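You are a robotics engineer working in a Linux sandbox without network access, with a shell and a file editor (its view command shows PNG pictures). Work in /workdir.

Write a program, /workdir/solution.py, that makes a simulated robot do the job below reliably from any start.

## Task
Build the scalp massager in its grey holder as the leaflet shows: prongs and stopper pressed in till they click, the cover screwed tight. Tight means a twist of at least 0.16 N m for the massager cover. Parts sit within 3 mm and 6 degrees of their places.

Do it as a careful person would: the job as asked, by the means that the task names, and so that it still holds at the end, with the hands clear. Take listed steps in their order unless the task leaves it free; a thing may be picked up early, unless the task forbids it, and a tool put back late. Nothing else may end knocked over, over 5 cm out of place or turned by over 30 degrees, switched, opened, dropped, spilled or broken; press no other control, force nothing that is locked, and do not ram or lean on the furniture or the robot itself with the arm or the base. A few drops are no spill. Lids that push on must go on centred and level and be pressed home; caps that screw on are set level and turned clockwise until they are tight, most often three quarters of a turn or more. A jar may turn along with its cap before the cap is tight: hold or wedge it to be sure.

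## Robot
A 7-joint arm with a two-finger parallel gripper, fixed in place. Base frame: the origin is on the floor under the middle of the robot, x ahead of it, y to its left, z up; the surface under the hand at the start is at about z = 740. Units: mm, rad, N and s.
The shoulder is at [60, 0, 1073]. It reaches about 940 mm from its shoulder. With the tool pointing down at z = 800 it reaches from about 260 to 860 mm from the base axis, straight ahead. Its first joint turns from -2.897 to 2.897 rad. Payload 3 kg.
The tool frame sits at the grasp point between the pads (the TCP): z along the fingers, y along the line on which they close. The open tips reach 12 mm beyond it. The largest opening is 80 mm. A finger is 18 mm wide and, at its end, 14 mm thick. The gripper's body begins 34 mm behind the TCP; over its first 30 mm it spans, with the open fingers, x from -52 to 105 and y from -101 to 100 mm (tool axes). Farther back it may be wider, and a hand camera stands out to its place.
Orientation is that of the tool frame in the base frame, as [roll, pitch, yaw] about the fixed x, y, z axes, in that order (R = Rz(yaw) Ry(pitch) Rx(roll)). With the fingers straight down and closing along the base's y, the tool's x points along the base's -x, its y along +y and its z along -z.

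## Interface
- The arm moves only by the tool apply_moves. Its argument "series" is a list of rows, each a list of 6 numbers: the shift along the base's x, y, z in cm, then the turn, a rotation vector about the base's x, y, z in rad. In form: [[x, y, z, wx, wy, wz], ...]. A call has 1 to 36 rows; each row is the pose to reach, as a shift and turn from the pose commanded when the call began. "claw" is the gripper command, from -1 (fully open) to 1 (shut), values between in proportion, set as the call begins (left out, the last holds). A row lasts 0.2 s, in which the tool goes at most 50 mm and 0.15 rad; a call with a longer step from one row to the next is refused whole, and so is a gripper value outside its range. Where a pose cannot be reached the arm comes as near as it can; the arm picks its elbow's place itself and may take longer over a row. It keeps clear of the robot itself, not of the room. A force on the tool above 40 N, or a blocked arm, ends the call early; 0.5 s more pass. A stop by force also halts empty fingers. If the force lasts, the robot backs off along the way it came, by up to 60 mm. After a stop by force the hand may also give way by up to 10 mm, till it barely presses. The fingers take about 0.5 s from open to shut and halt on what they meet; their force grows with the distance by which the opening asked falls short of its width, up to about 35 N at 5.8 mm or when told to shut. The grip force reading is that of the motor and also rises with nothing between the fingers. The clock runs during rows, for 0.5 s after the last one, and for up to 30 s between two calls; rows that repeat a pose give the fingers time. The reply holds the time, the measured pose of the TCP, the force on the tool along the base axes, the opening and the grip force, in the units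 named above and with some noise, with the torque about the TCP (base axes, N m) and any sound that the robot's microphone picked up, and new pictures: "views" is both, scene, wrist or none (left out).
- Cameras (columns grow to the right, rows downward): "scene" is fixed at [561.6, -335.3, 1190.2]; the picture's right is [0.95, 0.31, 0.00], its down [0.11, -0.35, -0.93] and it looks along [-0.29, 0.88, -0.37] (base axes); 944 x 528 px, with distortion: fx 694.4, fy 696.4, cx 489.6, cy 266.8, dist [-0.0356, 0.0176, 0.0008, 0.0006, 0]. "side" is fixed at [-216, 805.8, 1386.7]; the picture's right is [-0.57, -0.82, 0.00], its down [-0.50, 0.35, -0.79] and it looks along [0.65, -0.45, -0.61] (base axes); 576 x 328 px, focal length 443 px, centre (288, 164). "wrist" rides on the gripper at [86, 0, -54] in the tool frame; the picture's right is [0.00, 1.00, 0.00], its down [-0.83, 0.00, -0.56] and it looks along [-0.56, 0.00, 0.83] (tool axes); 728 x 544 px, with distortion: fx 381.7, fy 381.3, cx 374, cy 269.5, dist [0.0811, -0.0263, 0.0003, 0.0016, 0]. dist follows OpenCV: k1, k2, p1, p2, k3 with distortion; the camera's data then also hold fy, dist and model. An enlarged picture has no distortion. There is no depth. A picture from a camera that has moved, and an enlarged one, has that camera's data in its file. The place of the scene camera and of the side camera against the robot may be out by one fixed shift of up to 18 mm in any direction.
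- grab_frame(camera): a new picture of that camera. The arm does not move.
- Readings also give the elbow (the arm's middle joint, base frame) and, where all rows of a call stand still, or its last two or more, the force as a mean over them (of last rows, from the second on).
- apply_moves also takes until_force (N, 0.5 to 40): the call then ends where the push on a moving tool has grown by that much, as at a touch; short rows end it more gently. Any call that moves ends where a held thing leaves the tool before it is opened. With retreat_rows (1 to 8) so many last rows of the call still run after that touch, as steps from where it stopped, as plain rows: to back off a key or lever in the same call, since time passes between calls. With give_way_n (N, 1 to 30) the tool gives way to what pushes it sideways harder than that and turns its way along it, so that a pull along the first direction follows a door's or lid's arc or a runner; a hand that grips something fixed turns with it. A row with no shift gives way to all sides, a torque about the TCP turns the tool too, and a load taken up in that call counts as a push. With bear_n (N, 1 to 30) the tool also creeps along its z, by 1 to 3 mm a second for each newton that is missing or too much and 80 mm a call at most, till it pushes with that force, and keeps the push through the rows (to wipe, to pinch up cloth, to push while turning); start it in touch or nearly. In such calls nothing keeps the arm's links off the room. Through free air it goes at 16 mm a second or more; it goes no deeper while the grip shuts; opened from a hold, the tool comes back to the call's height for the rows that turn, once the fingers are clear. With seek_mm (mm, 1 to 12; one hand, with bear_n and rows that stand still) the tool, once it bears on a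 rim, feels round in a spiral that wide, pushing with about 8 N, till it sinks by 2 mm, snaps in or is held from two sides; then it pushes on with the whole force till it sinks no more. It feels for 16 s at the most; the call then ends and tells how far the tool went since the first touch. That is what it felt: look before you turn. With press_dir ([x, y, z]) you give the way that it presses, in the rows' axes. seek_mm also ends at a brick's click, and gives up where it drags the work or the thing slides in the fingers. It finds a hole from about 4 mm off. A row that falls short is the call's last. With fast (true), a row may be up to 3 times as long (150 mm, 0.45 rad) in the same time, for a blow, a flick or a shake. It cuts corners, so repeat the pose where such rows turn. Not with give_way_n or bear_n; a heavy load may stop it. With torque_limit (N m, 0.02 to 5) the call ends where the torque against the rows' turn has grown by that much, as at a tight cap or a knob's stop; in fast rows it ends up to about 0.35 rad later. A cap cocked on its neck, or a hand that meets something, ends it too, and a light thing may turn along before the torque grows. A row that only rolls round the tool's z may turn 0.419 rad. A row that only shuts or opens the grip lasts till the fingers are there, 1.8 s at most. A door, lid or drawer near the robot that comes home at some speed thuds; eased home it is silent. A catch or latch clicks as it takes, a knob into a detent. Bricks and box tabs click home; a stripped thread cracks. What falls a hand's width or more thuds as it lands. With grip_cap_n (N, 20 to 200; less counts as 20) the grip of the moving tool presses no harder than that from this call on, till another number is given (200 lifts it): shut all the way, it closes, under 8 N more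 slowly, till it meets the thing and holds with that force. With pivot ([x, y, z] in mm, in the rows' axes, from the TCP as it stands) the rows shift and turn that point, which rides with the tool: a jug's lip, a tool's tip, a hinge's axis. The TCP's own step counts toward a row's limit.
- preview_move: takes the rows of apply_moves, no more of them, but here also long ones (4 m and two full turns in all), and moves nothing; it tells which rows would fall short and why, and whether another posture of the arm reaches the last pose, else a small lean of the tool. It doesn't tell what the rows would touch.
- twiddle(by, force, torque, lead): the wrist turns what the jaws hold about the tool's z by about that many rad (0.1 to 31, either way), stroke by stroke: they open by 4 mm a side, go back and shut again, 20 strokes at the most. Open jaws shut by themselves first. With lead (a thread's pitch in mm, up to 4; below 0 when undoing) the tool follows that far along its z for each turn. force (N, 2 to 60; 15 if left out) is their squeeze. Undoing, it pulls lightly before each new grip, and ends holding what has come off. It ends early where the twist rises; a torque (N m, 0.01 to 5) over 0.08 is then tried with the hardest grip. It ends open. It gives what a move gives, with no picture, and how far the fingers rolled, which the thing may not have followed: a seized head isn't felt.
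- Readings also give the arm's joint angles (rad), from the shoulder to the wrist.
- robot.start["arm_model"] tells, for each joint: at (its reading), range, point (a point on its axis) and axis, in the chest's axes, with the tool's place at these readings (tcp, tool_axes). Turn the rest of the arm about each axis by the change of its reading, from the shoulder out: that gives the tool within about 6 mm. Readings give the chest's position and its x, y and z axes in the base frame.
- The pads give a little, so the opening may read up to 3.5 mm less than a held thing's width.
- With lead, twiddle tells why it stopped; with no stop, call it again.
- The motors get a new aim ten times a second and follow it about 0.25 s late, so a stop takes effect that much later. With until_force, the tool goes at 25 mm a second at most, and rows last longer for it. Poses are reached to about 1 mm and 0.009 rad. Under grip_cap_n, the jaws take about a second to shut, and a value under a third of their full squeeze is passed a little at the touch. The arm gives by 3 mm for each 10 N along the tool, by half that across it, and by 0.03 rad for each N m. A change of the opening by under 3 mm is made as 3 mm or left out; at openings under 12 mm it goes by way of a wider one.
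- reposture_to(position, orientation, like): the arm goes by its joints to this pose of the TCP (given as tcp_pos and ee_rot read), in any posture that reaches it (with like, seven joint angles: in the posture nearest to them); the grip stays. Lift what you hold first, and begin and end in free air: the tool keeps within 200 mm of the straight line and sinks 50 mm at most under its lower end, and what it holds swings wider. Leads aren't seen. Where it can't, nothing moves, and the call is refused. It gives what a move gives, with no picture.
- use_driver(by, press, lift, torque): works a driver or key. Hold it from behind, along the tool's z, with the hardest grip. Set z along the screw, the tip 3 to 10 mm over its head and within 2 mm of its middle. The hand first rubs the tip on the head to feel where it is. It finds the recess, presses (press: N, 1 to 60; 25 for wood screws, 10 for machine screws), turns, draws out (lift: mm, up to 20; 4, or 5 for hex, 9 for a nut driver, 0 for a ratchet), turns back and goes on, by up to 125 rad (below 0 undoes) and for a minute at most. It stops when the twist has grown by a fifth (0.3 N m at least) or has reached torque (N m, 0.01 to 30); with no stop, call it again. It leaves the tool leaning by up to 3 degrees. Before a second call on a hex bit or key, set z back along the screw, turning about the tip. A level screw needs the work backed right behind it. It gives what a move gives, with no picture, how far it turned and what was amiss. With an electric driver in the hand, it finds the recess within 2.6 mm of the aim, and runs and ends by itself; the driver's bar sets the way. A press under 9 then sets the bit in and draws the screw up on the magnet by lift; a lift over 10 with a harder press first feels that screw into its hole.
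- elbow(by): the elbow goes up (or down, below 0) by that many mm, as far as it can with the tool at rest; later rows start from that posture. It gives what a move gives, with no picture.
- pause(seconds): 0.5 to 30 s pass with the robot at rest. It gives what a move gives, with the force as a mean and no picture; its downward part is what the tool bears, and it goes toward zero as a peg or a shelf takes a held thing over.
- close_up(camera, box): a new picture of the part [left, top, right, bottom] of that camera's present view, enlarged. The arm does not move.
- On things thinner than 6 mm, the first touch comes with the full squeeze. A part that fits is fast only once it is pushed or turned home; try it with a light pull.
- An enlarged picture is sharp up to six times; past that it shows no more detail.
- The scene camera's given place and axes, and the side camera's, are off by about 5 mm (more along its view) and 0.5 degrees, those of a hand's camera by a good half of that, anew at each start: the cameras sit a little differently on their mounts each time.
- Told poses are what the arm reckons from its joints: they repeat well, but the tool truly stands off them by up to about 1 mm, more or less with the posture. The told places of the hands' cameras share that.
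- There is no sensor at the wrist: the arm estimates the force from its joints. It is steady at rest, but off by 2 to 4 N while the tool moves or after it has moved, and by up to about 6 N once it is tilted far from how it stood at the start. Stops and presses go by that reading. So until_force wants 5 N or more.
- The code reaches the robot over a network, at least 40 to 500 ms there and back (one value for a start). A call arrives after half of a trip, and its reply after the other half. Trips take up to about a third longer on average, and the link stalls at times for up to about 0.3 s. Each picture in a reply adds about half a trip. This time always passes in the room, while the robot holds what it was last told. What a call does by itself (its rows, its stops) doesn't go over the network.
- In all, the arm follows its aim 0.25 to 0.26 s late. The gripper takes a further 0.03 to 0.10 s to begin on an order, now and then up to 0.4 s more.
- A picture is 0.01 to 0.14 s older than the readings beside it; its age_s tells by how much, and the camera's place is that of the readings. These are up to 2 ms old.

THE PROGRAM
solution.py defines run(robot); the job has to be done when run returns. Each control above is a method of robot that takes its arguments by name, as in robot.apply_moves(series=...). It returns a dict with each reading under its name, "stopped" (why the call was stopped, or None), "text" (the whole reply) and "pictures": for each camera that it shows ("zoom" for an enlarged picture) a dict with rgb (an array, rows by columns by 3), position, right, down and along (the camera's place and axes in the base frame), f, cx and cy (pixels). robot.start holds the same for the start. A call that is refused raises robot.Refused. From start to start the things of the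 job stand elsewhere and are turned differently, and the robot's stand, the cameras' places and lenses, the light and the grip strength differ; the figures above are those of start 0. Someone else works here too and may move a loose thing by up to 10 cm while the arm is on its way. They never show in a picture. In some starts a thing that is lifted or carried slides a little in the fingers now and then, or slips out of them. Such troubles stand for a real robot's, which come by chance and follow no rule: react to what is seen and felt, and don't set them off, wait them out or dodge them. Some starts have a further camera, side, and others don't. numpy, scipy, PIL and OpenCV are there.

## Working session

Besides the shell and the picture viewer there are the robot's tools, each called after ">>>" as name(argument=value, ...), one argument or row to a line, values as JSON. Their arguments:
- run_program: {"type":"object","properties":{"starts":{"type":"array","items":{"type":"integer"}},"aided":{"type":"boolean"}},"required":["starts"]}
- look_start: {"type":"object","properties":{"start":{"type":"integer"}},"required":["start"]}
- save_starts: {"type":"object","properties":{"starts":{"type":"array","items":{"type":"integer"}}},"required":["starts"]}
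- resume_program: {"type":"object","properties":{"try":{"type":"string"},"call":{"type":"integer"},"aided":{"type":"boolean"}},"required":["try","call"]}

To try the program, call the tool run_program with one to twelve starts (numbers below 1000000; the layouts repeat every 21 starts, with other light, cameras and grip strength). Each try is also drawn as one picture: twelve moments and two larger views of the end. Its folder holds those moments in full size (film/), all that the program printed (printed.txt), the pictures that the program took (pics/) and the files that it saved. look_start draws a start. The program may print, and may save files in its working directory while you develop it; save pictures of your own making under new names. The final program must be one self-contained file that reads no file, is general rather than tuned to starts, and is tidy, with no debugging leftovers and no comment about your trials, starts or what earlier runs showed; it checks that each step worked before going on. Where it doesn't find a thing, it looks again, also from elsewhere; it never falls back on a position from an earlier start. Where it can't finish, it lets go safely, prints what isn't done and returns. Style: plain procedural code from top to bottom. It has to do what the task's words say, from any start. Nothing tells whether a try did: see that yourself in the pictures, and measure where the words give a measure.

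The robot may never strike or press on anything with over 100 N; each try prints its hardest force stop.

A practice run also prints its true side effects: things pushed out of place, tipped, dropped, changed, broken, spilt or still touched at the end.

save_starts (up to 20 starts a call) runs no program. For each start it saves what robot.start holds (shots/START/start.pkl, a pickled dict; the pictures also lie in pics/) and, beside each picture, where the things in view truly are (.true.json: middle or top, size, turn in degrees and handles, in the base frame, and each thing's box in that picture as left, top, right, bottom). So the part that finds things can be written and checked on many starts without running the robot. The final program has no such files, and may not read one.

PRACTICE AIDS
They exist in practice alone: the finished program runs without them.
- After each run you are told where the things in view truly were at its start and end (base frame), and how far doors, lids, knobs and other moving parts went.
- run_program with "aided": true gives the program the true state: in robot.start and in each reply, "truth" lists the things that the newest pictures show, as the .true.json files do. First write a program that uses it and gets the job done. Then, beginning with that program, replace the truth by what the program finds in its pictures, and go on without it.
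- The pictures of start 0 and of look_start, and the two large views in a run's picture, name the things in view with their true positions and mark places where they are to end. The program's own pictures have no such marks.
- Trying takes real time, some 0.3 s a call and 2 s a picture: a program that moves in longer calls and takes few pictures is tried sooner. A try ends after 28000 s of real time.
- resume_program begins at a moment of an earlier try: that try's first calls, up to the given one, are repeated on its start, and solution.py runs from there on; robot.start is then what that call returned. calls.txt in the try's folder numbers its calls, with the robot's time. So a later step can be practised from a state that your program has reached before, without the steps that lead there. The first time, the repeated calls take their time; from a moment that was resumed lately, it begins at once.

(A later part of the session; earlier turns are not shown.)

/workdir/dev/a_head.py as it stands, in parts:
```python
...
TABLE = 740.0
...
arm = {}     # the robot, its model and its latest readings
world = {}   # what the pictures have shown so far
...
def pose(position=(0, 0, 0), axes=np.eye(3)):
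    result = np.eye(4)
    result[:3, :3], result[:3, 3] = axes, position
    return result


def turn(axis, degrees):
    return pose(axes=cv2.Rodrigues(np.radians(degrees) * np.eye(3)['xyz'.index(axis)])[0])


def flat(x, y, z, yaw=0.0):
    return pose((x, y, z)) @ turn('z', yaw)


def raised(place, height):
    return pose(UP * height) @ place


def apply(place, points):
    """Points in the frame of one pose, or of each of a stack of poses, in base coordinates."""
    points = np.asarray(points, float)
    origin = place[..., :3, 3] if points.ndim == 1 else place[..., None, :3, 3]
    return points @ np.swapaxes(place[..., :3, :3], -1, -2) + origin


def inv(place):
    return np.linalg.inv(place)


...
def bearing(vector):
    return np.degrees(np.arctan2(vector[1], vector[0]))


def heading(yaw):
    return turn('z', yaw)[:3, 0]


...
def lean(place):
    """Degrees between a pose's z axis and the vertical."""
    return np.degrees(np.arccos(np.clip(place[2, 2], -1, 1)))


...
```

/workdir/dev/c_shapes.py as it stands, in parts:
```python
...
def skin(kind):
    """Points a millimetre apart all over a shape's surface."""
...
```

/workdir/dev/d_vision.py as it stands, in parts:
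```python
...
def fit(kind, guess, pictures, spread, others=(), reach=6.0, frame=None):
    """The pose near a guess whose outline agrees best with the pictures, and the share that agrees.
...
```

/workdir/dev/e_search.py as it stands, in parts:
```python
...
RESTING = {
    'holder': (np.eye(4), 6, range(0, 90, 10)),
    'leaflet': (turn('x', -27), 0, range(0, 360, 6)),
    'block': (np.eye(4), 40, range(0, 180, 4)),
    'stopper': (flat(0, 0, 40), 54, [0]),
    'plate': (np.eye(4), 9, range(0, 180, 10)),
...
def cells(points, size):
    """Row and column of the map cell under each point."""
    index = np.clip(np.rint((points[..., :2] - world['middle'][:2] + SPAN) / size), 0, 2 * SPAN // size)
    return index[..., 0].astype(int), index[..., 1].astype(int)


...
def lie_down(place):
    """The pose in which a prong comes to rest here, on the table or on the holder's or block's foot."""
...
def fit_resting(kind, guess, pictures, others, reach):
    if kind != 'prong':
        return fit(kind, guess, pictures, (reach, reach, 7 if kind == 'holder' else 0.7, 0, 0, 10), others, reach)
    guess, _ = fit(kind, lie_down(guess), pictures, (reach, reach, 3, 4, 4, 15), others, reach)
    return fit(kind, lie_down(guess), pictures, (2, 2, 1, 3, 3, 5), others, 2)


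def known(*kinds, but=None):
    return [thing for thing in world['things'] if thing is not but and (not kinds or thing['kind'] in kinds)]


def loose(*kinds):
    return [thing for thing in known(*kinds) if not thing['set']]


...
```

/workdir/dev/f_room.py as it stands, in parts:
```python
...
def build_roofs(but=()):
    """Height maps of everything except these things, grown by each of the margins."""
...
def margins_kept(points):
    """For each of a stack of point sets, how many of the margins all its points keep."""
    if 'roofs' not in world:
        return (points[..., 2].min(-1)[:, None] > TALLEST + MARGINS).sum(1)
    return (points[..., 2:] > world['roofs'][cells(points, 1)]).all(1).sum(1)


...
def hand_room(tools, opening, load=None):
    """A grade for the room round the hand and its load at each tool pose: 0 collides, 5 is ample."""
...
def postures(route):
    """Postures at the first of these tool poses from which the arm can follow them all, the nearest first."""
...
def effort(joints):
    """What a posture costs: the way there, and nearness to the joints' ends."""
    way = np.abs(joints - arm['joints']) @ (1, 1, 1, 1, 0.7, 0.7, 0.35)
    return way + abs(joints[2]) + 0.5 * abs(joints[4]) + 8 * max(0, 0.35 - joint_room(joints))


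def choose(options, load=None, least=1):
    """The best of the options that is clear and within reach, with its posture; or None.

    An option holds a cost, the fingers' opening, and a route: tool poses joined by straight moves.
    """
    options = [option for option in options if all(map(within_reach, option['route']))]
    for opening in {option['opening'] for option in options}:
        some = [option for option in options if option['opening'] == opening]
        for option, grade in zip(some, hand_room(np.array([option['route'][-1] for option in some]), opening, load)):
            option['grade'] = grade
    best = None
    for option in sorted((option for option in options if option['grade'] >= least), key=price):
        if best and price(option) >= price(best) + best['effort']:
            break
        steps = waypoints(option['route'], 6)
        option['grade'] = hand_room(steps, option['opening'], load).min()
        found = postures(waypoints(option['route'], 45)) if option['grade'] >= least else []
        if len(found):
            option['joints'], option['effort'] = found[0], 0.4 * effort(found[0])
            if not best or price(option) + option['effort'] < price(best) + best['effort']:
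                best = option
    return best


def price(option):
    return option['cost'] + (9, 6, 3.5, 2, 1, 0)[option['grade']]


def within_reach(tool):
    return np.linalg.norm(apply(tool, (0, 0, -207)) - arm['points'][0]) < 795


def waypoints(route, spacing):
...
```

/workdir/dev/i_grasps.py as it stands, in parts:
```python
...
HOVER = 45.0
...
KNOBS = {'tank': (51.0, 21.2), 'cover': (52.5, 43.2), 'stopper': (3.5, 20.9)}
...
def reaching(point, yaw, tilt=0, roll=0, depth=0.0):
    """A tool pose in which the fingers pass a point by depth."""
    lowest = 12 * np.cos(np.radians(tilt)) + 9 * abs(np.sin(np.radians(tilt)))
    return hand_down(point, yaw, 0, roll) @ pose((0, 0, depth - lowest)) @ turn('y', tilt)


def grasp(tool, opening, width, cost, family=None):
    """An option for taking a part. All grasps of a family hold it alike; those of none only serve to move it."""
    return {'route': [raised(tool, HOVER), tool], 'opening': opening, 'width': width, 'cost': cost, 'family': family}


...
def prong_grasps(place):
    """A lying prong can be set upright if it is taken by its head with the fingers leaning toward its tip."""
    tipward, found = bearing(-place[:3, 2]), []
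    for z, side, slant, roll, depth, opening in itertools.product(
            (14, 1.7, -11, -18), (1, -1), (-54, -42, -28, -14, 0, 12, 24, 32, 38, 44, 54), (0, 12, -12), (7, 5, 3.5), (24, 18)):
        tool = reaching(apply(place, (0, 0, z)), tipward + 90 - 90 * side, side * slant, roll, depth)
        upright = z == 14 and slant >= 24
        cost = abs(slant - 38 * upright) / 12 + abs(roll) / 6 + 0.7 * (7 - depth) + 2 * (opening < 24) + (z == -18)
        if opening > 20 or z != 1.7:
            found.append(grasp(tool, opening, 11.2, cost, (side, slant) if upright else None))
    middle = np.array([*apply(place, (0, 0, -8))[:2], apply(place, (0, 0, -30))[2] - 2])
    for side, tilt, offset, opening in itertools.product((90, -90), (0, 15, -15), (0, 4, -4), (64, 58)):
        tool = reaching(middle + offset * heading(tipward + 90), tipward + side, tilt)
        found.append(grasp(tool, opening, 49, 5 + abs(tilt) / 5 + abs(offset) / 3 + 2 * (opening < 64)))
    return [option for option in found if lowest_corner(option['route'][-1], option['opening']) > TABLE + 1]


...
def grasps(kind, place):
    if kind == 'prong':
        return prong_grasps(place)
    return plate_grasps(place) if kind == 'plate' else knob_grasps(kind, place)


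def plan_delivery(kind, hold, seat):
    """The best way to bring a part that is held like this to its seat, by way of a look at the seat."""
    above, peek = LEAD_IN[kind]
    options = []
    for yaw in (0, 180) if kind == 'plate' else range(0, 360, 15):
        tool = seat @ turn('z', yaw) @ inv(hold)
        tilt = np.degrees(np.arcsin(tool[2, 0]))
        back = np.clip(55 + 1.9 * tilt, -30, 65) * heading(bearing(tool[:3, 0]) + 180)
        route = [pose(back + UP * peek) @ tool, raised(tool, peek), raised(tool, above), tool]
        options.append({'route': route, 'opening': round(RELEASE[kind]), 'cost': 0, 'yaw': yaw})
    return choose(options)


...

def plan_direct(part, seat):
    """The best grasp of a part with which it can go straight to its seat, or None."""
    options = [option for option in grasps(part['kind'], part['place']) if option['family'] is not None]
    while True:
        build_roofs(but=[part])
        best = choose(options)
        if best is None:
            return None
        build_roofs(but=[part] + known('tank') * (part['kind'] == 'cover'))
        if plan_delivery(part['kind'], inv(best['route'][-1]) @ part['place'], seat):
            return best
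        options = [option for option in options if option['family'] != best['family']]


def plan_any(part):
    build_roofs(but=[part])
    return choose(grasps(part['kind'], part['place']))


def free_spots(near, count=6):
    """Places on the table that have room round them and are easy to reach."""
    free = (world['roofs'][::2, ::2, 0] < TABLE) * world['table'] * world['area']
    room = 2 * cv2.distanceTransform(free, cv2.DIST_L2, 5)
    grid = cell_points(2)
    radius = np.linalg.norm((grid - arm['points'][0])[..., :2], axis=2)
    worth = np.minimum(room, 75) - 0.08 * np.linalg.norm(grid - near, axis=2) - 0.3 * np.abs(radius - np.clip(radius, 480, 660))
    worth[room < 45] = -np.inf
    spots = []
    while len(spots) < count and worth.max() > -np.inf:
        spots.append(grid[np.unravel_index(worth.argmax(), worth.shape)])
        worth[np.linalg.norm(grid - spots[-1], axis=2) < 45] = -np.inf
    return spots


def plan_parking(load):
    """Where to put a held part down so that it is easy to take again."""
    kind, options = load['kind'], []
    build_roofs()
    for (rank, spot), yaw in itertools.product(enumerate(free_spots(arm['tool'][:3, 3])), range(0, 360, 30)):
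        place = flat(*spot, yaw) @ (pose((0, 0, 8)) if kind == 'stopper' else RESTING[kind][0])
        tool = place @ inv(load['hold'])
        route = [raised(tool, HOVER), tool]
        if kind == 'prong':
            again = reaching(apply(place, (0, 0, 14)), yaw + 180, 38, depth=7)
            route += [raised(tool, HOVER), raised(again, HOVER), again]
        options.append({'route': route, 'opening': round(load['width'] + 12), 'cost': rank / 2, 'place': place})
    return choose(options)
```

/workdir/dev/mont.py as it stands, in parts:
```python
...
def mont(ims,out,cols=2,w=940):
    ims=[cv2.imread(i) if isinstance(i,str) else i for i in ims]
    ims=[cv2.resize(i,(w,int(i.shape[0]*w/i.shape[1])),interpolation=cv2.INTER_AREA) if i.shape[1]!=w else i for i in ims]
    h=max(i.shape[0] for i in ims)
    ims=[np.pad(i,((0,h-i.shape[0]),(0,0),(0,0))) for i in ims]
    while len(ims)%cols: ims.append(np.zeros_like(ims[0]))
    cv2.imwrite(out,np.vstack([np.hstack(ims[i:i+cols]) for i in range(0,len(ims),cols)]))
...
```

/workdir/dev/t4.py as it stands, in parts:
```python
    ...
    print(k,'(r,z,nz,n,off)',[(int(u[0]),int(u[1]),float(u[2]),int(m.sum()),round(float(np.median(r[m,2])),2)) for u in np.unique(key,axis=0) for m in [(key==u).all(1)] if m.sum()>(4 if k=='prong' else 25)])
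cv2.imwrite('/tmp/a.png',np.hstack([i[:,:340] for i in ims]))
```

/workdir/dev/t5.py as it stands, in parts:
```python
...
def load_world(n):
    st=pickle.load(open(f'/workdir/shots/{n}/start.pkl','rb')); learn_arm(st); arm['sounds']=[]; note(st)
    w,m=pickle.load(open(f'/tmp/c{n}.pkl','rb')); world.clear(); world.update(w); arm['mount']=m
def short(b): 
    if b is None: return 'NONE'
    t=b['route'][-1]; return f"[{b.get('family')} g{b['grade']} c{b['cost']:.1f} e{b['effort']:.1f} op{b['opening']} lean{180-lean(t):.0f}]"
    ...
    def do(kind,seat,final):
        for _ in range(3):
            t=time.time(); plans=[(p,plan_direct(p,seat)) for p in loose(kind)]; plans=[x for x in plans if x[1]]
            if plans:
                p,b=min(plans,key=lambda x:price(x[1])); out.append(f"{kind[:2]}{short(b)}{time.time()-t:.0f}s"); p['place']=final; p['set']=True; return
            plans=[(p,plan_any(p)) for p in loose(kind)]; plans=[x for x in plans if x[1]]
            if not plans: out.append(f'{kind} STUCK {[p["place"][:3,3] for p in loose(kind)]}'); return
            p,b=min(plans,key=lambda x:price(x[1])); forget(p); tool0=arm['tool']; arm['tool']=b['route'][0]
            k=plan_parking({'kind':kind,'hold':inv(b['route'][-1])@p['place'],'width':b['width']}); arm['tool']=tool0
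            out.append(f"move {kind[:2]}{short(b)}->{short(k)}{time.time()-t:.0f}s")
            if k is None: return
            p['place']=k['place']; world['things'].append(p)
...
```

```bash
cd /workdir; python3 - <<'E'
p='dev/i_grasps.py'; s=open(p).read()
s=s.replace('''def grasp(tool, opening, width, cost, family=None):
    """An option for taking a part. All grasps of a family hold it alike; those of none only serve to move it."""
    return {'route': [raised(tool, HOVER), tool], 'opening': opening, 'width': width, 'cost': cost, 'family': family}
''','''def grasp(tool, opening, width, cost, family, final=True):
    """An option for taking a part. The grasps of a family hold it alike; a final one may serve to build it in."""
    return {'route': [raised(tool, HOVER), tool], 'opening': opening, 'width': width, 'cost': cost,
            'family': family, 'final': final}
''')
s=s.replace("(0, 12, -12), (7, 5, 3.5)","(0, 6, -6), (7, 5, 3.5)").replace("abs(roll) / 6","abs(roll) / 4")
s=s.replace("cost, (side, slant) if upright else None))","cost, (side, slant), upright))")
s=s.replace("2 * (opening < 64)))","2 * (opening < 64), tilt, False))")
a=s.index("def plan_direct"); b=s.index("def free_spots")
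s=s[:a]+'''def plan_grasp(part, seat=None):
    """The best grasp of a part with which it can go straight to its seat or, given none, to a free place."""
    kind = part['kind']
    options = [option for option in grasps(kind, part['place']) if option['final'] or seat is None]
    while True:
        build_roofs(but=[part])
        best = choose(options)
        if best is None:
            return None
        hold = inv(best['route'][-1]) @ part['place']
        if seat is None:
            build_roofs()
            onward = plan_parking(kind, hold, best['width'], part['place'][:3, 3])
        else:
            build_roofs(but=[part] + known('tank') * (kind == 'cover'))
            onward = plan_delivery(kind, hold, seat)
        if onward:
            return best
        options = [option for option in options if option['family'] != best['family']]


'''+s[b:]
a=s.index("def plan_parking")
s=s[:a]+'''def plan_parking(kind, hold, width, near):
    """Where to put a held part down so that it is easy to take again."""
    options = []
    for (rank, spot), yaw in itertools.product(enumerate(free_spots(near)), range(0, 360, 30)):
        place = flat(*spot, yaw) @ (pose((0, 0, 8)) if kind == 'stopper' else RESTING[kind][0])
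        tool = place @ inv(hold)
        again = reaching(apply(place, (0, 0, 14)), yaw + 180, 38, depth=7) if kind == 'prong' else tool
        room = hand_room(again[None], 24)[0]
        if room >= 3:
            options.append({'route': [raised(tool, HOVER), tool], 'opening': round(width + 12),
                            'cost': rank / 2 + 5 - room, 'place': place, 'again': again})
    while True:
        best = choose(options)
        if best is None or choose([grasp(best['again'], 24, 0, 0, None)]):
            return best
        options = [option for option in options if option is not best]
'''
s=s.replace("def free_spots(near, count=6)","def free_spots(near, count=8)")
open(p,'w').write(s)
p='dev/t5.py'; s=open(p).read()
s=s.replace("plan_direct(p,seat)","plan_grasp(p,seat)").replace("plan_any(p)","plan_grasp(p)")
s=s.replace("k=plan_parking({'kind':kind,'hold':inv(b['route'][-1])@p['place'],'width':b['width']})","build_roofs(); k=plan_parking(kind,inv(b['route'][-1])@p['place'],b['width'],p['place'][:3,3])")
s=s.replace("""f"[{b.get('family')} g{b['grade']} c{b['cost']:.1f} e{b['effort']:.1f} op{b['opening']} lean{180-lean(t):.0f}]\"""","""f"[{str(b.get('family','')).replace(' ','')} g{b['grade']} c{b['cost']:.0f} o{b['opening']}]\"""")
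s=s.replace("->{short(k)}{time.time()-t:.0f}s","{'' if k else 'NOPARK'}{time.time()-t:.0f}s")
open(p,'w').write(s)
E
(timeout 560 python3 dev/t5.py 0 1 2 3 4 5 6 7 8 9 > /tmp/o1.txt 2>&1 &  timeout 560 python3 dev/t5.py 10 11 12 13 14 15 16 17 18 19 > /tmp/o2.txt 2>&1; wait); cat /tmp/o1.txt /tmp/o2.txt
```

```text
0 19 pl[(0,0) g5 c0 o28]1s pr[(1,38) g5 c0 o24]3s pr[(1,24) g2 c3 o24]2s move pr[(1,0) g5 c0 o24]3s pr[(1,38) g5 c0 o24]1s prong STUCK [array([504.43, 468.  , 746.81]), array([425.48, 383.42, 752.22])] prong STUCK [array([504.43, 468.  , 746.81]), array([425.48, 383.42, 752.22])] ta[0 g5 c1 o43]2s co[0 g5 c1 o65]2s st[0 g2 c1 o43]2s
1 18 boreNONE pl[(0,0) g5 c0 o28]0s pr[(1,24) g4 c1 o24]2s move pr[(-1,-14) g4 c5 o24]4s pr[(1,38) g5 c0 o24]1s prong STUCK [array([620.83, -90.83, 746.62]), array([ 887.12, -120.14,  746.57]), array([723.45,  -0.64, 746.77])] prong STUCK [array([620.83, -90.83, 746.62]), array([ 887.12, -120.14,  746.57]), array([723.45,  -0.64, 746.77])] prong STUCK [array([620.83, -90.83, 746.62]), array([ 887.12, -120.14,  746.57]), array([723.45,  -0.64, 746.77])] ta[-30 g5 c5 o43]1s co[0 g5 c1 o65]2s st[0 g2 c1 o43]2s
2 15 pl[(0,0) g5 c0 o28]0s pr[(1,38) g4 c0 o24]3s pr[(1,38) g4 c0 o24]2s pr[(-1,32) g2 c4 o24]1s move pr[(-1,0) g4 c3 o24]2s pr[(1,38) g5 c0 o24]1s prong STUCK [array([231.53, 767.44, 747.22])] ta[-15 g5 c3 o43]1s co[0 g5 c1 o65]2s st[0 g2 c1 o43]2s
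3 23 pl[(0,0) g5 c0 o28]0s pr[(-1,24) g1 c4 o24]2s move pr[(1,0) g5 c0 o24]5s pr[(1,38) g5 c0 o24]2s move pr[(1,0) g3 c1 o24]4s pr[(1,38) g5 c0 o24]1s move pr[(-1,-28) g1 c5 o24]2s pr[(1,38) g5 c0 o24]1s prong STUCK [array([476.82, 593.44, 746.38])] ta[0 g5 c1 o43]2s co[0 g5 c1 o65]2s st[0 g3 c1 o43]2s
4 18 pl[(0,0) g4 c0 o28]0s pr[(1,24) g2 c3 o24]2s pr[(-1,24) g2 c5 o24]1s move pr[(-1,-14) g4 c1 o24]3s pr[(1,24) g5 c1 o24]1s move pr[(-1,0) g3 c2 o24]3s pr[(1,38) g5 c0 o24]1s move pr[0 g4 c5 o64]1s pr[(1,38) g5 c0 o24]1s ta[0 g5 c1 o43]1s co[30 g5 c5 o65]1s st[0 g2 c1 o43]2s
5 25 pl[(0,0) g5 c0 o28]1s pr[(1,24) g2 c5 o24]2s move pr[(-1,-28) g3 c2 o24]4s pr[(1,38) g4 c0 o24]2s move pr[0 g4 c5 o64]4s pr[(1,38) g5 c0 o24]1s move pr[0 g1 c6 o64]3s pr[(1,32) g5 c0 o24]1s prong STUCK [array([335.68, 334.51, 746.86])] ta[0 g5 c1 o43]2s co[0 g5 c1 o65]2s st[0 g3 c1 o43]2s
6 27 pl[(0,0) g5 c0 o28]0s move pr[(1,0) g3 c2 o24]6s pr[(1,38) g5 c0 o24]2s move pr[(1,-14) g4 c4 o24]5s pr[(1,38) g5 c0 o24]1s move pr[15 g4 c8 o64]3s pr[(1,38) g5 c0 o24]2s prong STUCK [array([377.89, 496.68, 747.08]), array([376.19, 366.88, 747.18])] prong STUCK [array([377.89, 496.68, 747.08]), array([376.19, 366.88, 747.18])] ta[-15 g5 c3 o43]1s co[0 g5 c1 o65]2s st[0 g3 c1 o43]2s
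7 33 pl[(0,0) g5 c0 o28]1s move pr[(-1,-14) g5 c1 o24]6s pr[(-1,24) g5 c1 o24]2s move pr[(1,0) g2 c1 o24]5s pr[(-1,24) g5 c1 o24]2s move pr[(1,0) g2 c2 o24]4s pr[(1,32) g5 c0 o24]1s move pr[(-1,12) g2 c5 o24]3s pr[(-1,24) g5 c1 o24]1s move pr[(-1,-28) g1 c7 o18]2s pr[(1,38) g4 c0 o24]1s ta[0 g5 c1 o43]2s co[0 g5 c1 o65]2s st[0 g2 c1 o43]2s
8 16 pl[(0,0) g5 c0 o28]0s pr[(1,38) g4 c0 o24]2s move pr[(1,0) g3 c0 o24]3s pr[(1,38) g5 c0 o24]1s move pr[(-1,-14) g1 c4 o24]2s pr[(1,38) g5 c0 o24]1s prong STUCK [array([377.42, 615.69, 747.12]), array([370.48, 587.28, 747.02])] prong STUCK [array([377.42, 615.69, 747.12]), array([370.48, 587.28, 747.02])] ta[0 g5 c1 o43]2s co[0 g5 c1 o65]2s st[0 g3 c1 o43]2s
9 12 pl[(0,0) g5 c0 o28]0s pr[(1,24) g4 c1 o24]2s pr[(1,24) g1 c4 o24]1s move pr[(-1,-14) g2 c4 o24]2s pr[(1,38) g5 c0 o24]1s prong STUCK [array([782.01, -64.34, 746.99]), array([669.27, -42.39, 746.88])] prong STUCK [array([782.01, -64.34, 746.99]), array([669.27, -42.39, 746.88])] ta[0 g5 c1 o43]2s co[0 g5 c1 o65]2s st[0 g3 c1 o43]2s
10 19 pl[(0,0) g4 c0 o28]1s pr[(1,38) g5 c0 o24]2s pr[(1,38) g5 c0 o24]2s move pr[(-1,-14) g5 c1 o24]3s pr[(1,38) g5 c0 o24]1s move pr[0 g3 c5 o64]2s pr[(1,38) g5 c0 o24]1s prong STUCK [array([373.89, 499.38, 746.85])] ta[-15 g5 c3 o43]1s co[0 g5 c1 o65]2s st[0 g3 c1 o43]2s
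11 19 pl[(0,0) g5 c0 o28]0s pr[(1,38) g5 c0 o24]2s pr[(1,38) g5 c1 o24]2s move pr[(-1,-14) g2 c4 o24]3s pr[(1,38) g5 c0 o24]1s move pr[(-1,0) g2 c4 o24]2s pr[(1,38) g5 c0 o24]1s prong STUCK [array([826.11, -27.25, 746.88])] ta[0 g5 c1 o43]2s co[0 g5 c1 o65]2s st[0 g2 c1 o43]2s
12 11 pl[(0,0) g5 c0 o28]0s pr[(1,24) g3 c4 o24]2s pr[(-1,24) g1 c1 o24]1s prong STUCK [array([555.7 , 640.15, 746.81]), array([323.79, 629.12, 746.75]), array([616.65, 579.6 , 747.01])] prong STUCK [array([555.7 , 640.15, 746.81]), array([323.79, 629.12, 746.75]), array([616.65, 579.6 , 747.01])] prong STUCK [array([555.7 , 640.15, 746.81]), array([323.79, 629.12, 746.75]), array([616.65, 579.6 , 747.01])] ta[0 g5 c1 o43]2s co[-30 g5 c5 o65]1s st[0 g2 c1 o43]2s
13 14 pl[(0,0) g5 c0 o28]0s pr[(1,38) g5 c0 o24]2s pr[(1,32) g2 c4 o24]1s move pr[(1,12) g2 c2 o24]3s pr[(1,38) g5 c0 o24]1s prong STUCK [array([ 509.1 , -500.05,  746.77]), array([ 531.52, -505.19,  746.9 ])] prong STUCK [array([ 509.1 , -500.05,  746.77]), array([ 531.52, -505.19,  746.9 ])] ta[0 g5 c1 o43]2s co[-30 g5 c5 o65]1s st[0 g3 c1 o43]1s
14 16 pl[(0,0) g5 c0 o28]0s pr[(1,38) g5 c0 o24]3s pr[(1,32) g5 c0 o24]2s pr[(1,32) g2 c4 o24]1s move pr[(1,-14) g2 c4 o24]3s pr[(1,38) g5 c0 o24]1s prong STUCK [array([624.32, 610.17, 746.69])] ta[-30 g5 c5 o43]1s co[0 g5 c1 o65]2s st[0 g3 c1 o43]2s
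15 15 pl[(0,0) g4 c0 o28]0s pr[(1,38) g5 c0 o24]2s move pr[15 g2 c9 o64]3s pr[(1,38) g5 c0 o24]1s prong STUCK [array([720.28, 188.91, 746.67]), array([585.79, 325.01, 746.74])] prong STUCK [array([720.28, 188.91, 746.67]), array([585.79, 325.01, 746.74])] prong STUCK [array([720.28, 188.91, 746.67]), array([585.79, 325.01, 746.74])] ta[-42 g5 c6 o43]1s co[0 g5 c1 o65]2s st[0 g3 c1 o43]2s
16 25 pl[(0,0) g4 c0 o28]0s pr[(1,38) g4 c0 o24]2s move pr[(1,0) g3 c0 o24]4s pr[(1,38) g5 c0 o24]2s move pr[(-1,-14) g3 c1 o24]4s pr[(1,38) g5 c0 o24]1s move pr[(1,0) g3 c1 o24]2s pr[(1,38) g5 c0 o24]2s move pr[(-1,-14) g2 c5 o24]1s pr[(1,38) g5 c0 o24]1s ta[0 g5 c1 o43]2s co[0 g5 c1 o65]2s st[0 g2 c1 o43]2s
17 20 pl[(0,0) g4 c0 o28]1s pr[(1,24) g3 c5 o24]2s move pr[(1,0) g4 c2 o24]3s pr[(1,38) g5 c0 o24]2s prong STUCK [array([559.14, 617.31, 746.66]), array([555.69, 302.66, 746.73]), array([452.37, 400.51, 746.65])] prong STUCK [array([559.14, 617.31, 746.66]), array([555.69, 302.66, 746.73]), array([452.37, 400.51, 746.65])] prong STUCK [array([559.14, 617.31, 746.66]), array([555.69, 302.66, 746.73]), array([452.37, 400.51, 746.65])] ta[0 g5 c1 o43]2s co[0 g5 c1 o65]2s st[0 g2 c1 o43]2s
18 15 pl[(0,0) g4 c0 o28]0s pr[(1,38) g4 c0 o24]2s move pr[0 g5 c5 o64]2s pr[(1,38) g5 c0 o24]1s prong STUCK [array([463.01, 707.58, 746.62]), array([314.46, 472.02, 746.54])] prong STUCK [array([463.01, 707.58, 746.62]), array([314.46, 472.02, 746.54])] prong STUCK [array([463.01, 707.58, 746.62]), array([314.46, 472.02, 746.54])] ta[0 g5 c1 o43]2s co[0 g5 c1 o65]2s st[0 g3 c1 o43]2s
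19 20 pl[(0,0) g5 c0 o28]0s pr[(1,38) g5 c0 o24]2s move pr[(-1,0) g3 c1 o24]4s pr[(1,38) g5 c0 o24]2s move pr[(1,0) g4 c2 o24]3s pr[(1,38) g5 c0 o24]1s prong STUCK [array([705.28, 566.64, 746.53]), array([359.24, 663.49, 746.9 ])] prong STUCK [array([705.28, 566.64, 746.53]), array([359.24, 663.49, 746.9 ])] ta[-15 g5 c3 o43]2s co[0 g5 c1 o65]2s st[0 g3 c1 o43]2s
```

```bash
cd /workdir; cat > /tmp/t.py <<'E'
__name__='x'
exec(open('/workdir/dev/t5.py').read())
ims=[]
for n in (0,1,9,12,17,19):
    load_world(n); build_roofs(); h=world['roofs'][...,0]; im=cv2.applyColorMap(np.clip((h-730)*2.5,0,255).astype(np.uint8),cv2.COLORMAP_JET)
    im[(h<700)]=(60,60,60); t=(world['table']*world['area']).repeat(2,0).repeat(2,1)[:-1,:-1]>0; im[(h<700)&t]=(200,220,230)
    for s in free_spots(world['middle']): r,c=cells(s,1); cv2.circle(im,(int(c),int(r)),6,(0,0,0),-1)
    r,c=cells(arm['points'][0],1); cv2.line(im,(500,500),(int(500+(c-500)*.2),int(500+(r-500)*.2)),(255,255,255),2)
    ims.append(im[130:870,130:870])
    out=[]
    for p in loose('prong'):
        build_roofs(but=[p]); o=grasps('prong',p['place']); b=choose(o); out.append((p['place'][:2,3].round().tolist(),len(o),sum(x.get('grade',0)>0 for x in o),short(b)))
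    print(n,out)
mont(ims,'/tmp/a.png',3,560)
E
python3 /tmp/t.py
```

```text
0 [([239.0, 634.0], 388, np.int64(108), '[(1,0) g5 c0 o24]'), ([486.0, 238.0], 352, np.int64(226), '[(1,0) g5 c0 o24]'), ([304.0, 517.0], 396, np.int64(172), '[(-1,0) g3 c0 o24]'), ([504.0, 468.0], 432, np.int64(0), 'NONE'), ([425.0, 383.0], 1026, np.int64(0), 'NONE')]
1 [([621.0, -91.0], 352, np.int64(0), 'NONE'), ([887.0, -120.0], 352, np.int64(0), 'NONE'), ([851.0, 39.0], 594, np.int64(21), '[(-1,-14) g4 c3 o24]'), ([723.0, -1.0], 352, np.int64(1), '[(-1,-42) g2 c8 o18]'), ([799.0, -17.0], 1422, np.int64(0), 'NONE')]
9 [([782.0, -64.0], 520, np.int64(12), '[0 g3 c5 o64]'), ([669.0, -42.0], 396, np.int64(0), 'NONE'), ([850.0, 116.0], 308, np.int64(8), '[(-1,-14) g2 c4 o24]'), ([686.0, -139.0], 396, np.int64(171), '[(1,12) g4 c1 o24]'), ([714.0, 110.0], 308, np.int64(38), '[(-1,0) g2 c0 o24]')]
12 [([556.0, 640.0], 432, np.int64(0), 'NONE'), ([324.0, 629.0], 396, np.int64(0), 'NONE'), ([466.0, 603.0], 396, np.int64(52), '[(-1,0) g3 c1 o24]'), ([617.0, 580.0], 520, np.int64(0), 'NONE'), ([781.0, 430.0], 476, np.int64(60), '[(-1,24) g3 c3 o24]')]
17 [([559.0, 617.0], 352, np.int64(0), 'NONE'), ([556.0, 303.0], 396, np.int64(0), 'NONE'), ([460.0, 246.0], 352, np.int64(86), '[(-1,0) g3 c1 o24]'), ([452.0, 401.0], 352, np.int64(0), 'NONE'), ([699.0, 421.0], 308, np.int64(6), '[(1,0) g4 c2 o24]')]
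19 [([459.0, 369.0], 520, np.int64(216), '[(1,38) g5 c0 o24]'), ([705.0, 567.0], 352, 0, 'NONE'), ([359.0, 663.0], 432, np.int64(9), '[(1,0) g3 c4 o24]'), ([499.0, 500.0], 352, np.int64(63), '[(1,0) g4 c2 o24]'), ([375.0, 573.0], 476, np.int64(94), '[(1,0) g4 c1 o24]')]
```

View /tmp/a.png

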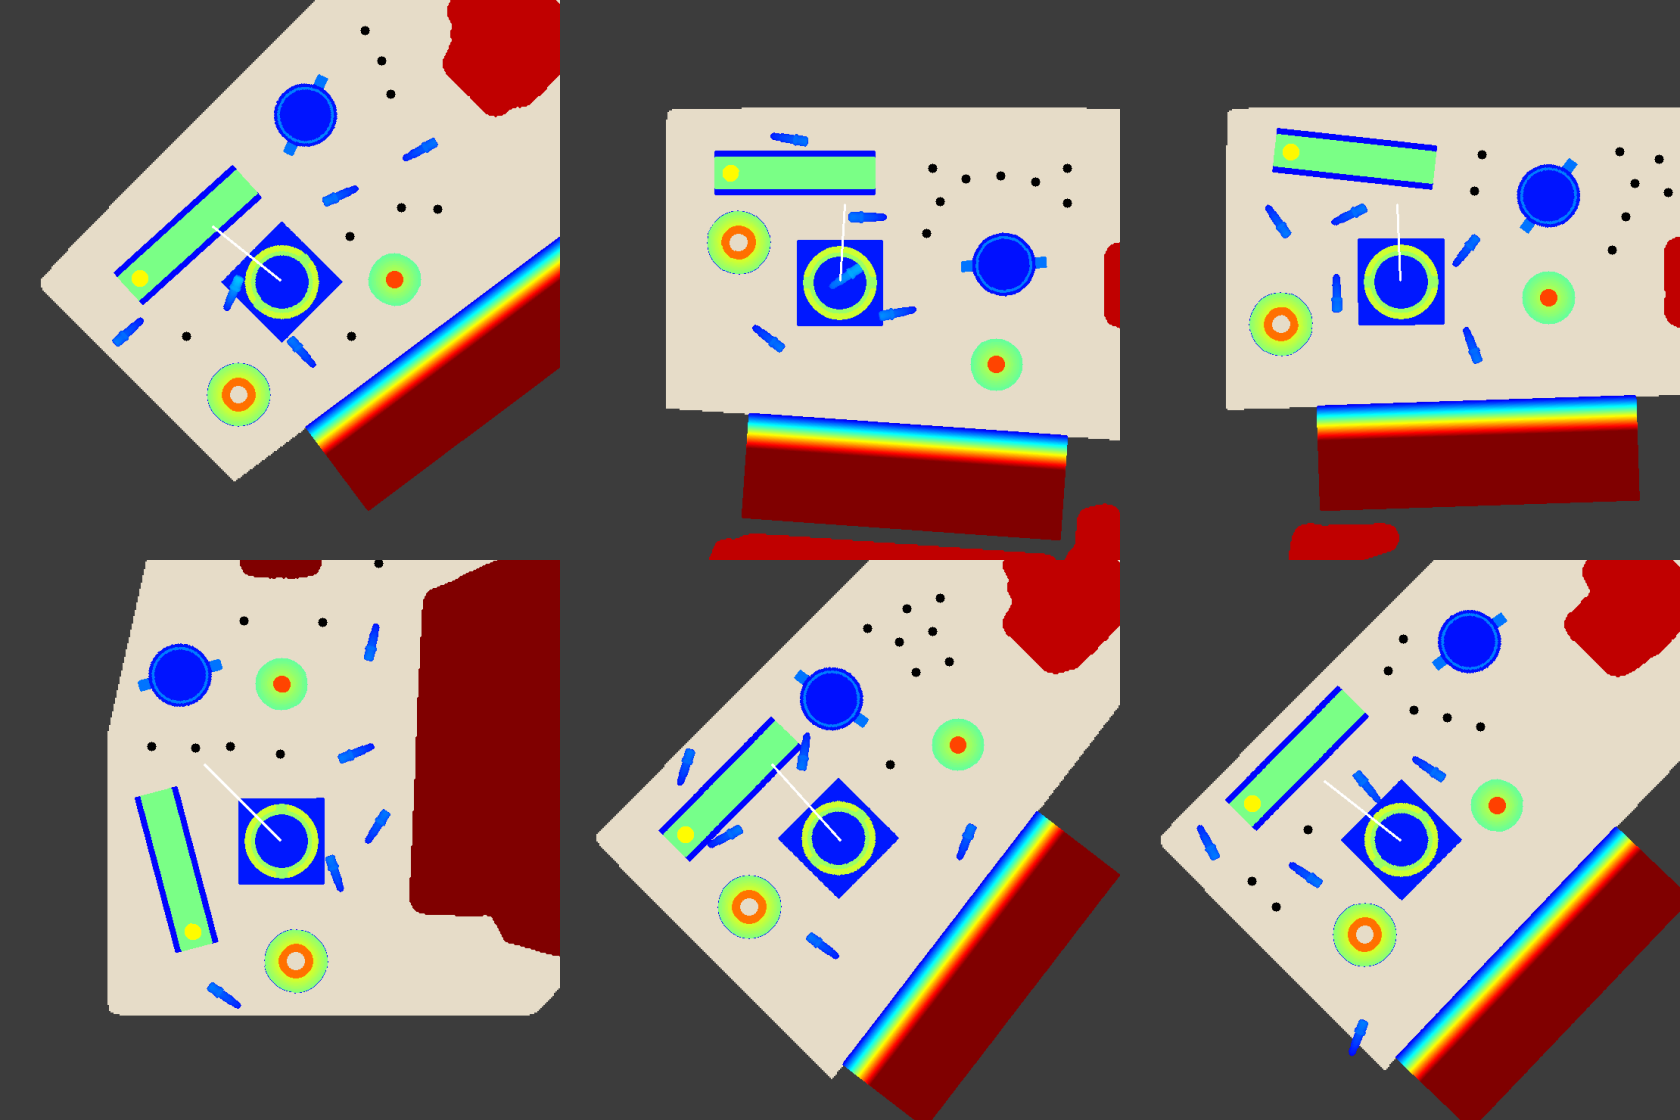

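```bash
cd /workdir; python3 - <<'E'
p='dev/f_room.py'; s=open(p).read()
a=s.index("    options = [option for option in options if all(map(within_reach"); b=s.index("def price(")
s=s[:a]+'''    options = sorted((option for option in options if within_reach(option['route'][-1])), key=lambda option: option['cost'])
    best, bound = None, np.inf
    for batch in (options[k:k + 120] for k in range(0, len(options), 120)):
        if batch[0]['cost'] >= bound:
            break
        for opening in {option['opening'] for option in batch}:
            some = [option for option in batch if option['opening'] == opening]
            for option, grade in zip(some, hand_room(np.array([option['route'][-1] for option in some]), opening)):
                option['grade'] = grade
        for option in sorted((option for option in batch if option['grade'] >= least), key=price):
            if price(option) >= bound:
                break
            option['grade'] = hand_room(waypoints(option['route'], 6), option['opening']).min()
            found = postures(waypoints(option['route'], 45)) if option['grade'] >= least else []
            if len(found) and price(option) + 0.4 * effort(found[0]) < bound:
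                best, bound = {**option, 'joints': found[0]}, price(option) + 0.4 * effort(found[0])
    return best


'''+s[b:]
s=s.replace("def choose(options, load=None, least=1):","def choose(options, least=1):")
open(p,'w').write(s)

p='dev/i_grasps.py'; s=open(p).read()
a=s.index("def grasp("); b=s.index("def plan_delivery")
s=s[:a]+'''def grasp(tool, held, opening, width, cost, family, final=True):
    """An option for taking a part, which then has the pose held.

    The grasps of a family hold it alike. Only a final one may serve to build it in.
    """
    return {'route': [raised(tool, HOVER), tool], 'hold': inv(tool) @ held, 'opening': round(opening),
            'width': width, 'cost': cost, 'family': family, 'final': final}


def knob_grasps(kind, place):
    ledge, width = KNOBS[kind]
    point = apply(place, (0, 0, ledge))
    return [grasp(reaching(point, yaw, tilt), place, width + slack, width, abs(tilt) / 8 + 20 / slack, tilt)
            for yaw in range(0, 360, 15) for tilt in (0, 15, -15, 30, -30, 42, -42, 54, -54) for slack in (22, 10)]


def plate_grasps(place):
    """The plate is taken by one of its ears."""
    found = []
    for ear, camera_out, tilt, opening in itertools.product((0, 180), (0, 180), (0, 15, -15, 30, -30), (28, 21)):
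        tool = reaching(apply(place @ turn('z', ear), (-52.5, 0, 7.5)), bearing(place[:3, 0]) + ear + camera_out, tilt)
        cost = abs(tilt) / 8 + camera_out / 120 + 2 * (opening < 28)
        found.append(grasp(tool, place, opening, 12, cost, (camera_out, tilt)))
    return found


def prong_grasps(place):
    """Grasps across a lying prong: square to it, or askew so that the closing fingers turn it into line.

    It can be set upright if it is taken by its head, with the fingers leaning toward its tip.
    """
    spots = [(14, 0, 24), (14, 0, 18), (1.7, 0, 24), (-11, 0, 22), (-11, 0, 17), (-18, 0, 16)]
    spots += [(z, side * skew, opening) for z, skew, opening in ((14, 12, 27), (1.7, 15, 29), (-11, 15, 25), (-4, 30, 36), (-7, 45, 46))
              for side in (1, -1)]
    found = []
    for z, skew, opening in spots:
        point = apply(place, (0, 0, z))
        held = flat(*point, skew) @ pose(-point) @ place
        if skew and margins_kept(apply(raised(held, 2.5), skin('prong')[None, ::5]))[0] == 0:
            continue
        for side, slant, roll in itertools.product((1, -1), (-54, -42, -28, -14, 0, 12, 24, 32, 38, 44, 54), (0, 6, -6)):
            upright = z == 14 and slant >= 24 and skew == 0
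            for depth in (7, 5.5, 4.3, 3.2):
                tool = reaching(point, bearing(-side * held[:3, 2]), side * slant, roll, depth)
                cost = abs(slant - 38 * upright) / 12 + abs(roll) / 4 + abs(skew) / 9 + 0.7 * (7 - depth) + 2 * (opening < 20)
                if 1 < lowest_corner(tool, opening) - TABLE < (3 if skew else 12):
                    found.append(grasp(tool, held, opening, 11.2, cost, (side, slant), upright))
    return found


def lengthwise_grasps(place):
    """Grasps from the head to the tip of a prong that lies close along something."""
    tipward, tip, found = bearing(-place[:3, 2]), apply(place, (0, 0, -30)), []
    for side, tilt, slope, offset, opening in itertools.product((1, -1), (0, 14, -14, 28, -28), (0, 5, 10), (0, 4, -4), (62, 57)):
        middle = np.array([*apply(place, (0, 0, -8))[:2], tip[2] + 22 * np.tan(np.radians(slope))])
        tool = reaching(middle + offset * heading(tipward + 90), tipward + 90 * side, tilt, -side * slope, 1.8)
        cost = 6 + abs(tilt) / 5 + slope / 4 + abs(offset) / 3 + 2 * (opening < 60)
        if lowest_corner(tool, opening) > TABLE + 0.5:
            found.append(grasp(tool, place, opening, 49, cost, tilt, False))
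    return found


def lowest_corner(tool, opening):
    return apply(tool, [(x, side * (opening / 2 + 13), 12) for x in (-9, 9) for side in (-1, 1)])[:, 2].min()


def grasps(kind, place):
    if kind == 'prong':
        return prong_grasps(place) + lengthwise_grasps(place)
    return plate_grasps(place) if kind == 'plate' else knob_grasps(kind, place)


'''+s[b:]
s=s.replace("""    options = [option for option in grasps(kind, part['place']) if option['final'] or seat is None]
    while True:
        build_roofs(but=[part])
        best = choose(options)
        if best is None:
            return None
        hold = inv(best['route'][-1]) @ part['place']
""","""    build_roofs(but=[part])
    options = [option for option in grasps(kind, part['place']) if option['final'] or seat is None]
    while True:
        best = choose(options)
        if best is None:
            return None
        hold = best['hold']
""").replace("""        options = [option for option in options if option['family'] != best['family']]
""","""        options = [option for option in options if option['family'] != best['family']]
        build_roofs(but=[part])
""")
s=s.replace("choose([grasp(best['again'], 24, 0, 0, None)])","choose([grasp(best['again'], best['place'], 24, 0, 0, None)])")
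s=s.replace("if option is not best]","if option['place'] is not best['place']]")
open(p,'w').write(s)

p='dev/e_search.py'; s=open(p).read()
s=s.replace("""    return fit(kind, lie_down(guess), pictures, (2, 2, 1, 3, 3, 5), others, 2)
""","""    place, quality = fit(kind, lie_down(guess), pictures, (2, 2, 0.5, 2, 2, 5), others, 2)
    return lie_down(place), quality
""")
open(p,'w').write(s)
p='dev/t5.py'; s=open(p).read()
s=s.replace("arm['mount']=m\n","arm['mount']=m\n    for p in known('prong'): p['place']=lie_down(p['place'])\n")
s=s.replace("inv(b['route'][-1])@p['place']","b['hold']")
s=s.replace("""out.append(f'{kind} STUCK {[p["place"][:3,3] for p in loose(kind)]}'); return""","""out.append(f'STUCK {[p["place"][:3,3].round().tolist() for p in loose(kind)]}'); [p.update(set=True,place=final) for p in loose(kind)]; return""")
s=s.replace("        for _ in range(3):\n","        for _ in range(3):\n            if not loose(kind): return\n")
s=s.replace("if plans:\n","if plans:\n").replace("""out.append(f"{kind[:2]}{short(b)}{time.time()-t:.0f}s");""","""out.append(f"{kind[:2]}{short(b)}" if price(b)>4 else kind[:2]);""")
s=s.replace("""f"move {kind[:2]}{short(b)}{'' if k else 'NOPARK'}{time.time()-t:.0f}s\"""","""f"mv{short(b)}{'' if k else 'NOPARK'}\"""")
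open(p,'w').write(s)
E
(timeout 570 python3 dev/t5.py 0 1 2 3 4 5 6 7 8 9 > /tmp/o1.txt 2>&1 &  timeout 570 python3 dev/t5.py 10 11 13 14 15 16 17 18 19 > /tmp/o2.txt 2>&1; wait); cat /tmp/o1.txt /tmp/o2.txt
```

```text
0 24 pl pr pr[(1,24) g2 c3 o24] mv[(1,0) g5 c0 o24] pr mv[(-1,-14) g2 c5 o25] pr STUCK [[425.0, 383.0, 752.0]] ta co st[0 g2 c1 o43]
1 33 boreNONE pl pr mv[(-1,-28) g4 c5 o22] pr mv[0 g3 c7 o62] pr mv[0 g2 c7 o62] pr mv[14 g2 c10 o62] pr ta[-30 g5 c5 o43] co st[0 g2 c1 o43]
2 22 pl pr pr pr[(-1,32) g2 c4 o24] mv[(-1,0) g4 c3 o29] pr mv[(1,0) g3 c7 o46] pr ta co st[0 g2 c1 o43]
3 32 pl pr[(-1,24) g1 c4 o24] mv[(1,0) g5 c0 o24] pr mv[(1,0) g3 c1 o24] pr mv[14 g5 c9 o62] pr mv[(-1,-14) g2 c5 o25] pr ta co st
4 25 pl pr[(1,24) g2 c3 o24] pr[(-1,24) g2 c5 o24] mv[(-1,-14) g4 c1 o24] pr mv[(-1,0) g4 c4 o25] pr mv[(1,24) g3 c3 o27] pr ta co[30 g5 c5 o65] st[0 g2 c1 o43]
5 29 pl pr[(1,24) g2 c5 o24] mv[(-1,0) g4 c3 o29] pr mv[0 g4 c6 o62] pr mv[14 g1 c10 o62] pr STUCK [[507.0, 350.0, 752.0]] ta co st
6 35 pl mv[(1,0) g3 c2 o24] pr mv[(1,-14) g3 c2 o27] pr mv[(1,-14) g3 c2 o27] pr mv[0 g2 c6 o62] pr STUCK [[376.0, 367.0, 747.0]] ta co st
7 34 pl mv[(-1,-14) g5 c1 o24] pr mv[(1,-14) g3 c2 o27] pr mv[(1,0) g2 c1 o27] pr mv[(-1,0) g3 c4 o25] pr mv[(-1,0) g3 c4 o36] pr ta co st[0 g2 c1 o43]
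8 23 pl pr mv[(1,0) g3 c0 o24] pr mv[(-1,-14) g2 c4 o24] pr mv[28 g1 c13 o62] pr mv[(-1,-14) g1 c5 o25] pr ta co st
9 21 pl pr pr[(1,24) g1 c4 o24] mv[(1,-14) g3 c2 o27] pr mv[(1,0) g3 c7 o46] pr STUCK [[782.0, -64.0, 747.0]] ta co st
10 26 pl pr pr mv[(-1,-14) g5 c1 o24] pr mv[(-1,0) g2 c4 o36] pr mv[0 g3 c6 o62] pr ta co st
11 27 pl pr pr mv[(-1,0) g4 c4 o25] pr mv[(-1,12) g3 c4 o29] pr mv[(-1,-14) g2 c3 o22] pr ta co st[0 g2 c1 o43]
13 24 pl pr pr[(1,32) g2 c5 o24] mv[(1,12) g2 c2 o24] pr mv[0 g2 c6 o62] pr mv[0 g2 c6 o62] pr ta co[-30 g5 c5 o65] st
14 20 pl pr pr pr[(1,32) g2 c5 o24] mv[(1,-14) g2 c2 o27] pr mv[(-1,-28) g2 c4 o27] pr ta[-30 g5 c5 o43] co st
15 18 pl pr mv[14 g4 c10 o62] pr mv[0 g3 c6 o62] pr STUCK [[586.0, 325.0, 747.0]] ta[-42 g5 c6 o43] co st
16 31 pl pr mv[(1,0) g5 c2 o22] pr mv[(1,0) g3 c1 o24] pr mv[(-1,0) g3 c1 o24] pr mv[(-1,-28) g2 c4 o22] pr ta co st[0 g2 c1 o43]
17 31 pl pr[(1,24) g3 c5 o24] mv[(1,0) g4 c2 o22] pr mv[(1,24) g4 c9 o46] pr mv[-14 g1 c10 o62] pr STUCK [[556.0, 303.0, 747.0]] ta co st[0 g2 c1 o43]
18 14 pl pr mv[(1,-14) g3 c4 o29] pr STUCK [[463.0, 708.0, 747.0], [314.0, 472.0, 747.0]] ta co st
19 29 pl pr mv[(-1,0) g3 c0 o24] pr mv[(1,0) g4 c1 o27] pr mv[(-1,-42) g4 c7 o25] pr mv[(1,32) g3 c7 o36] pr ta co st
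```

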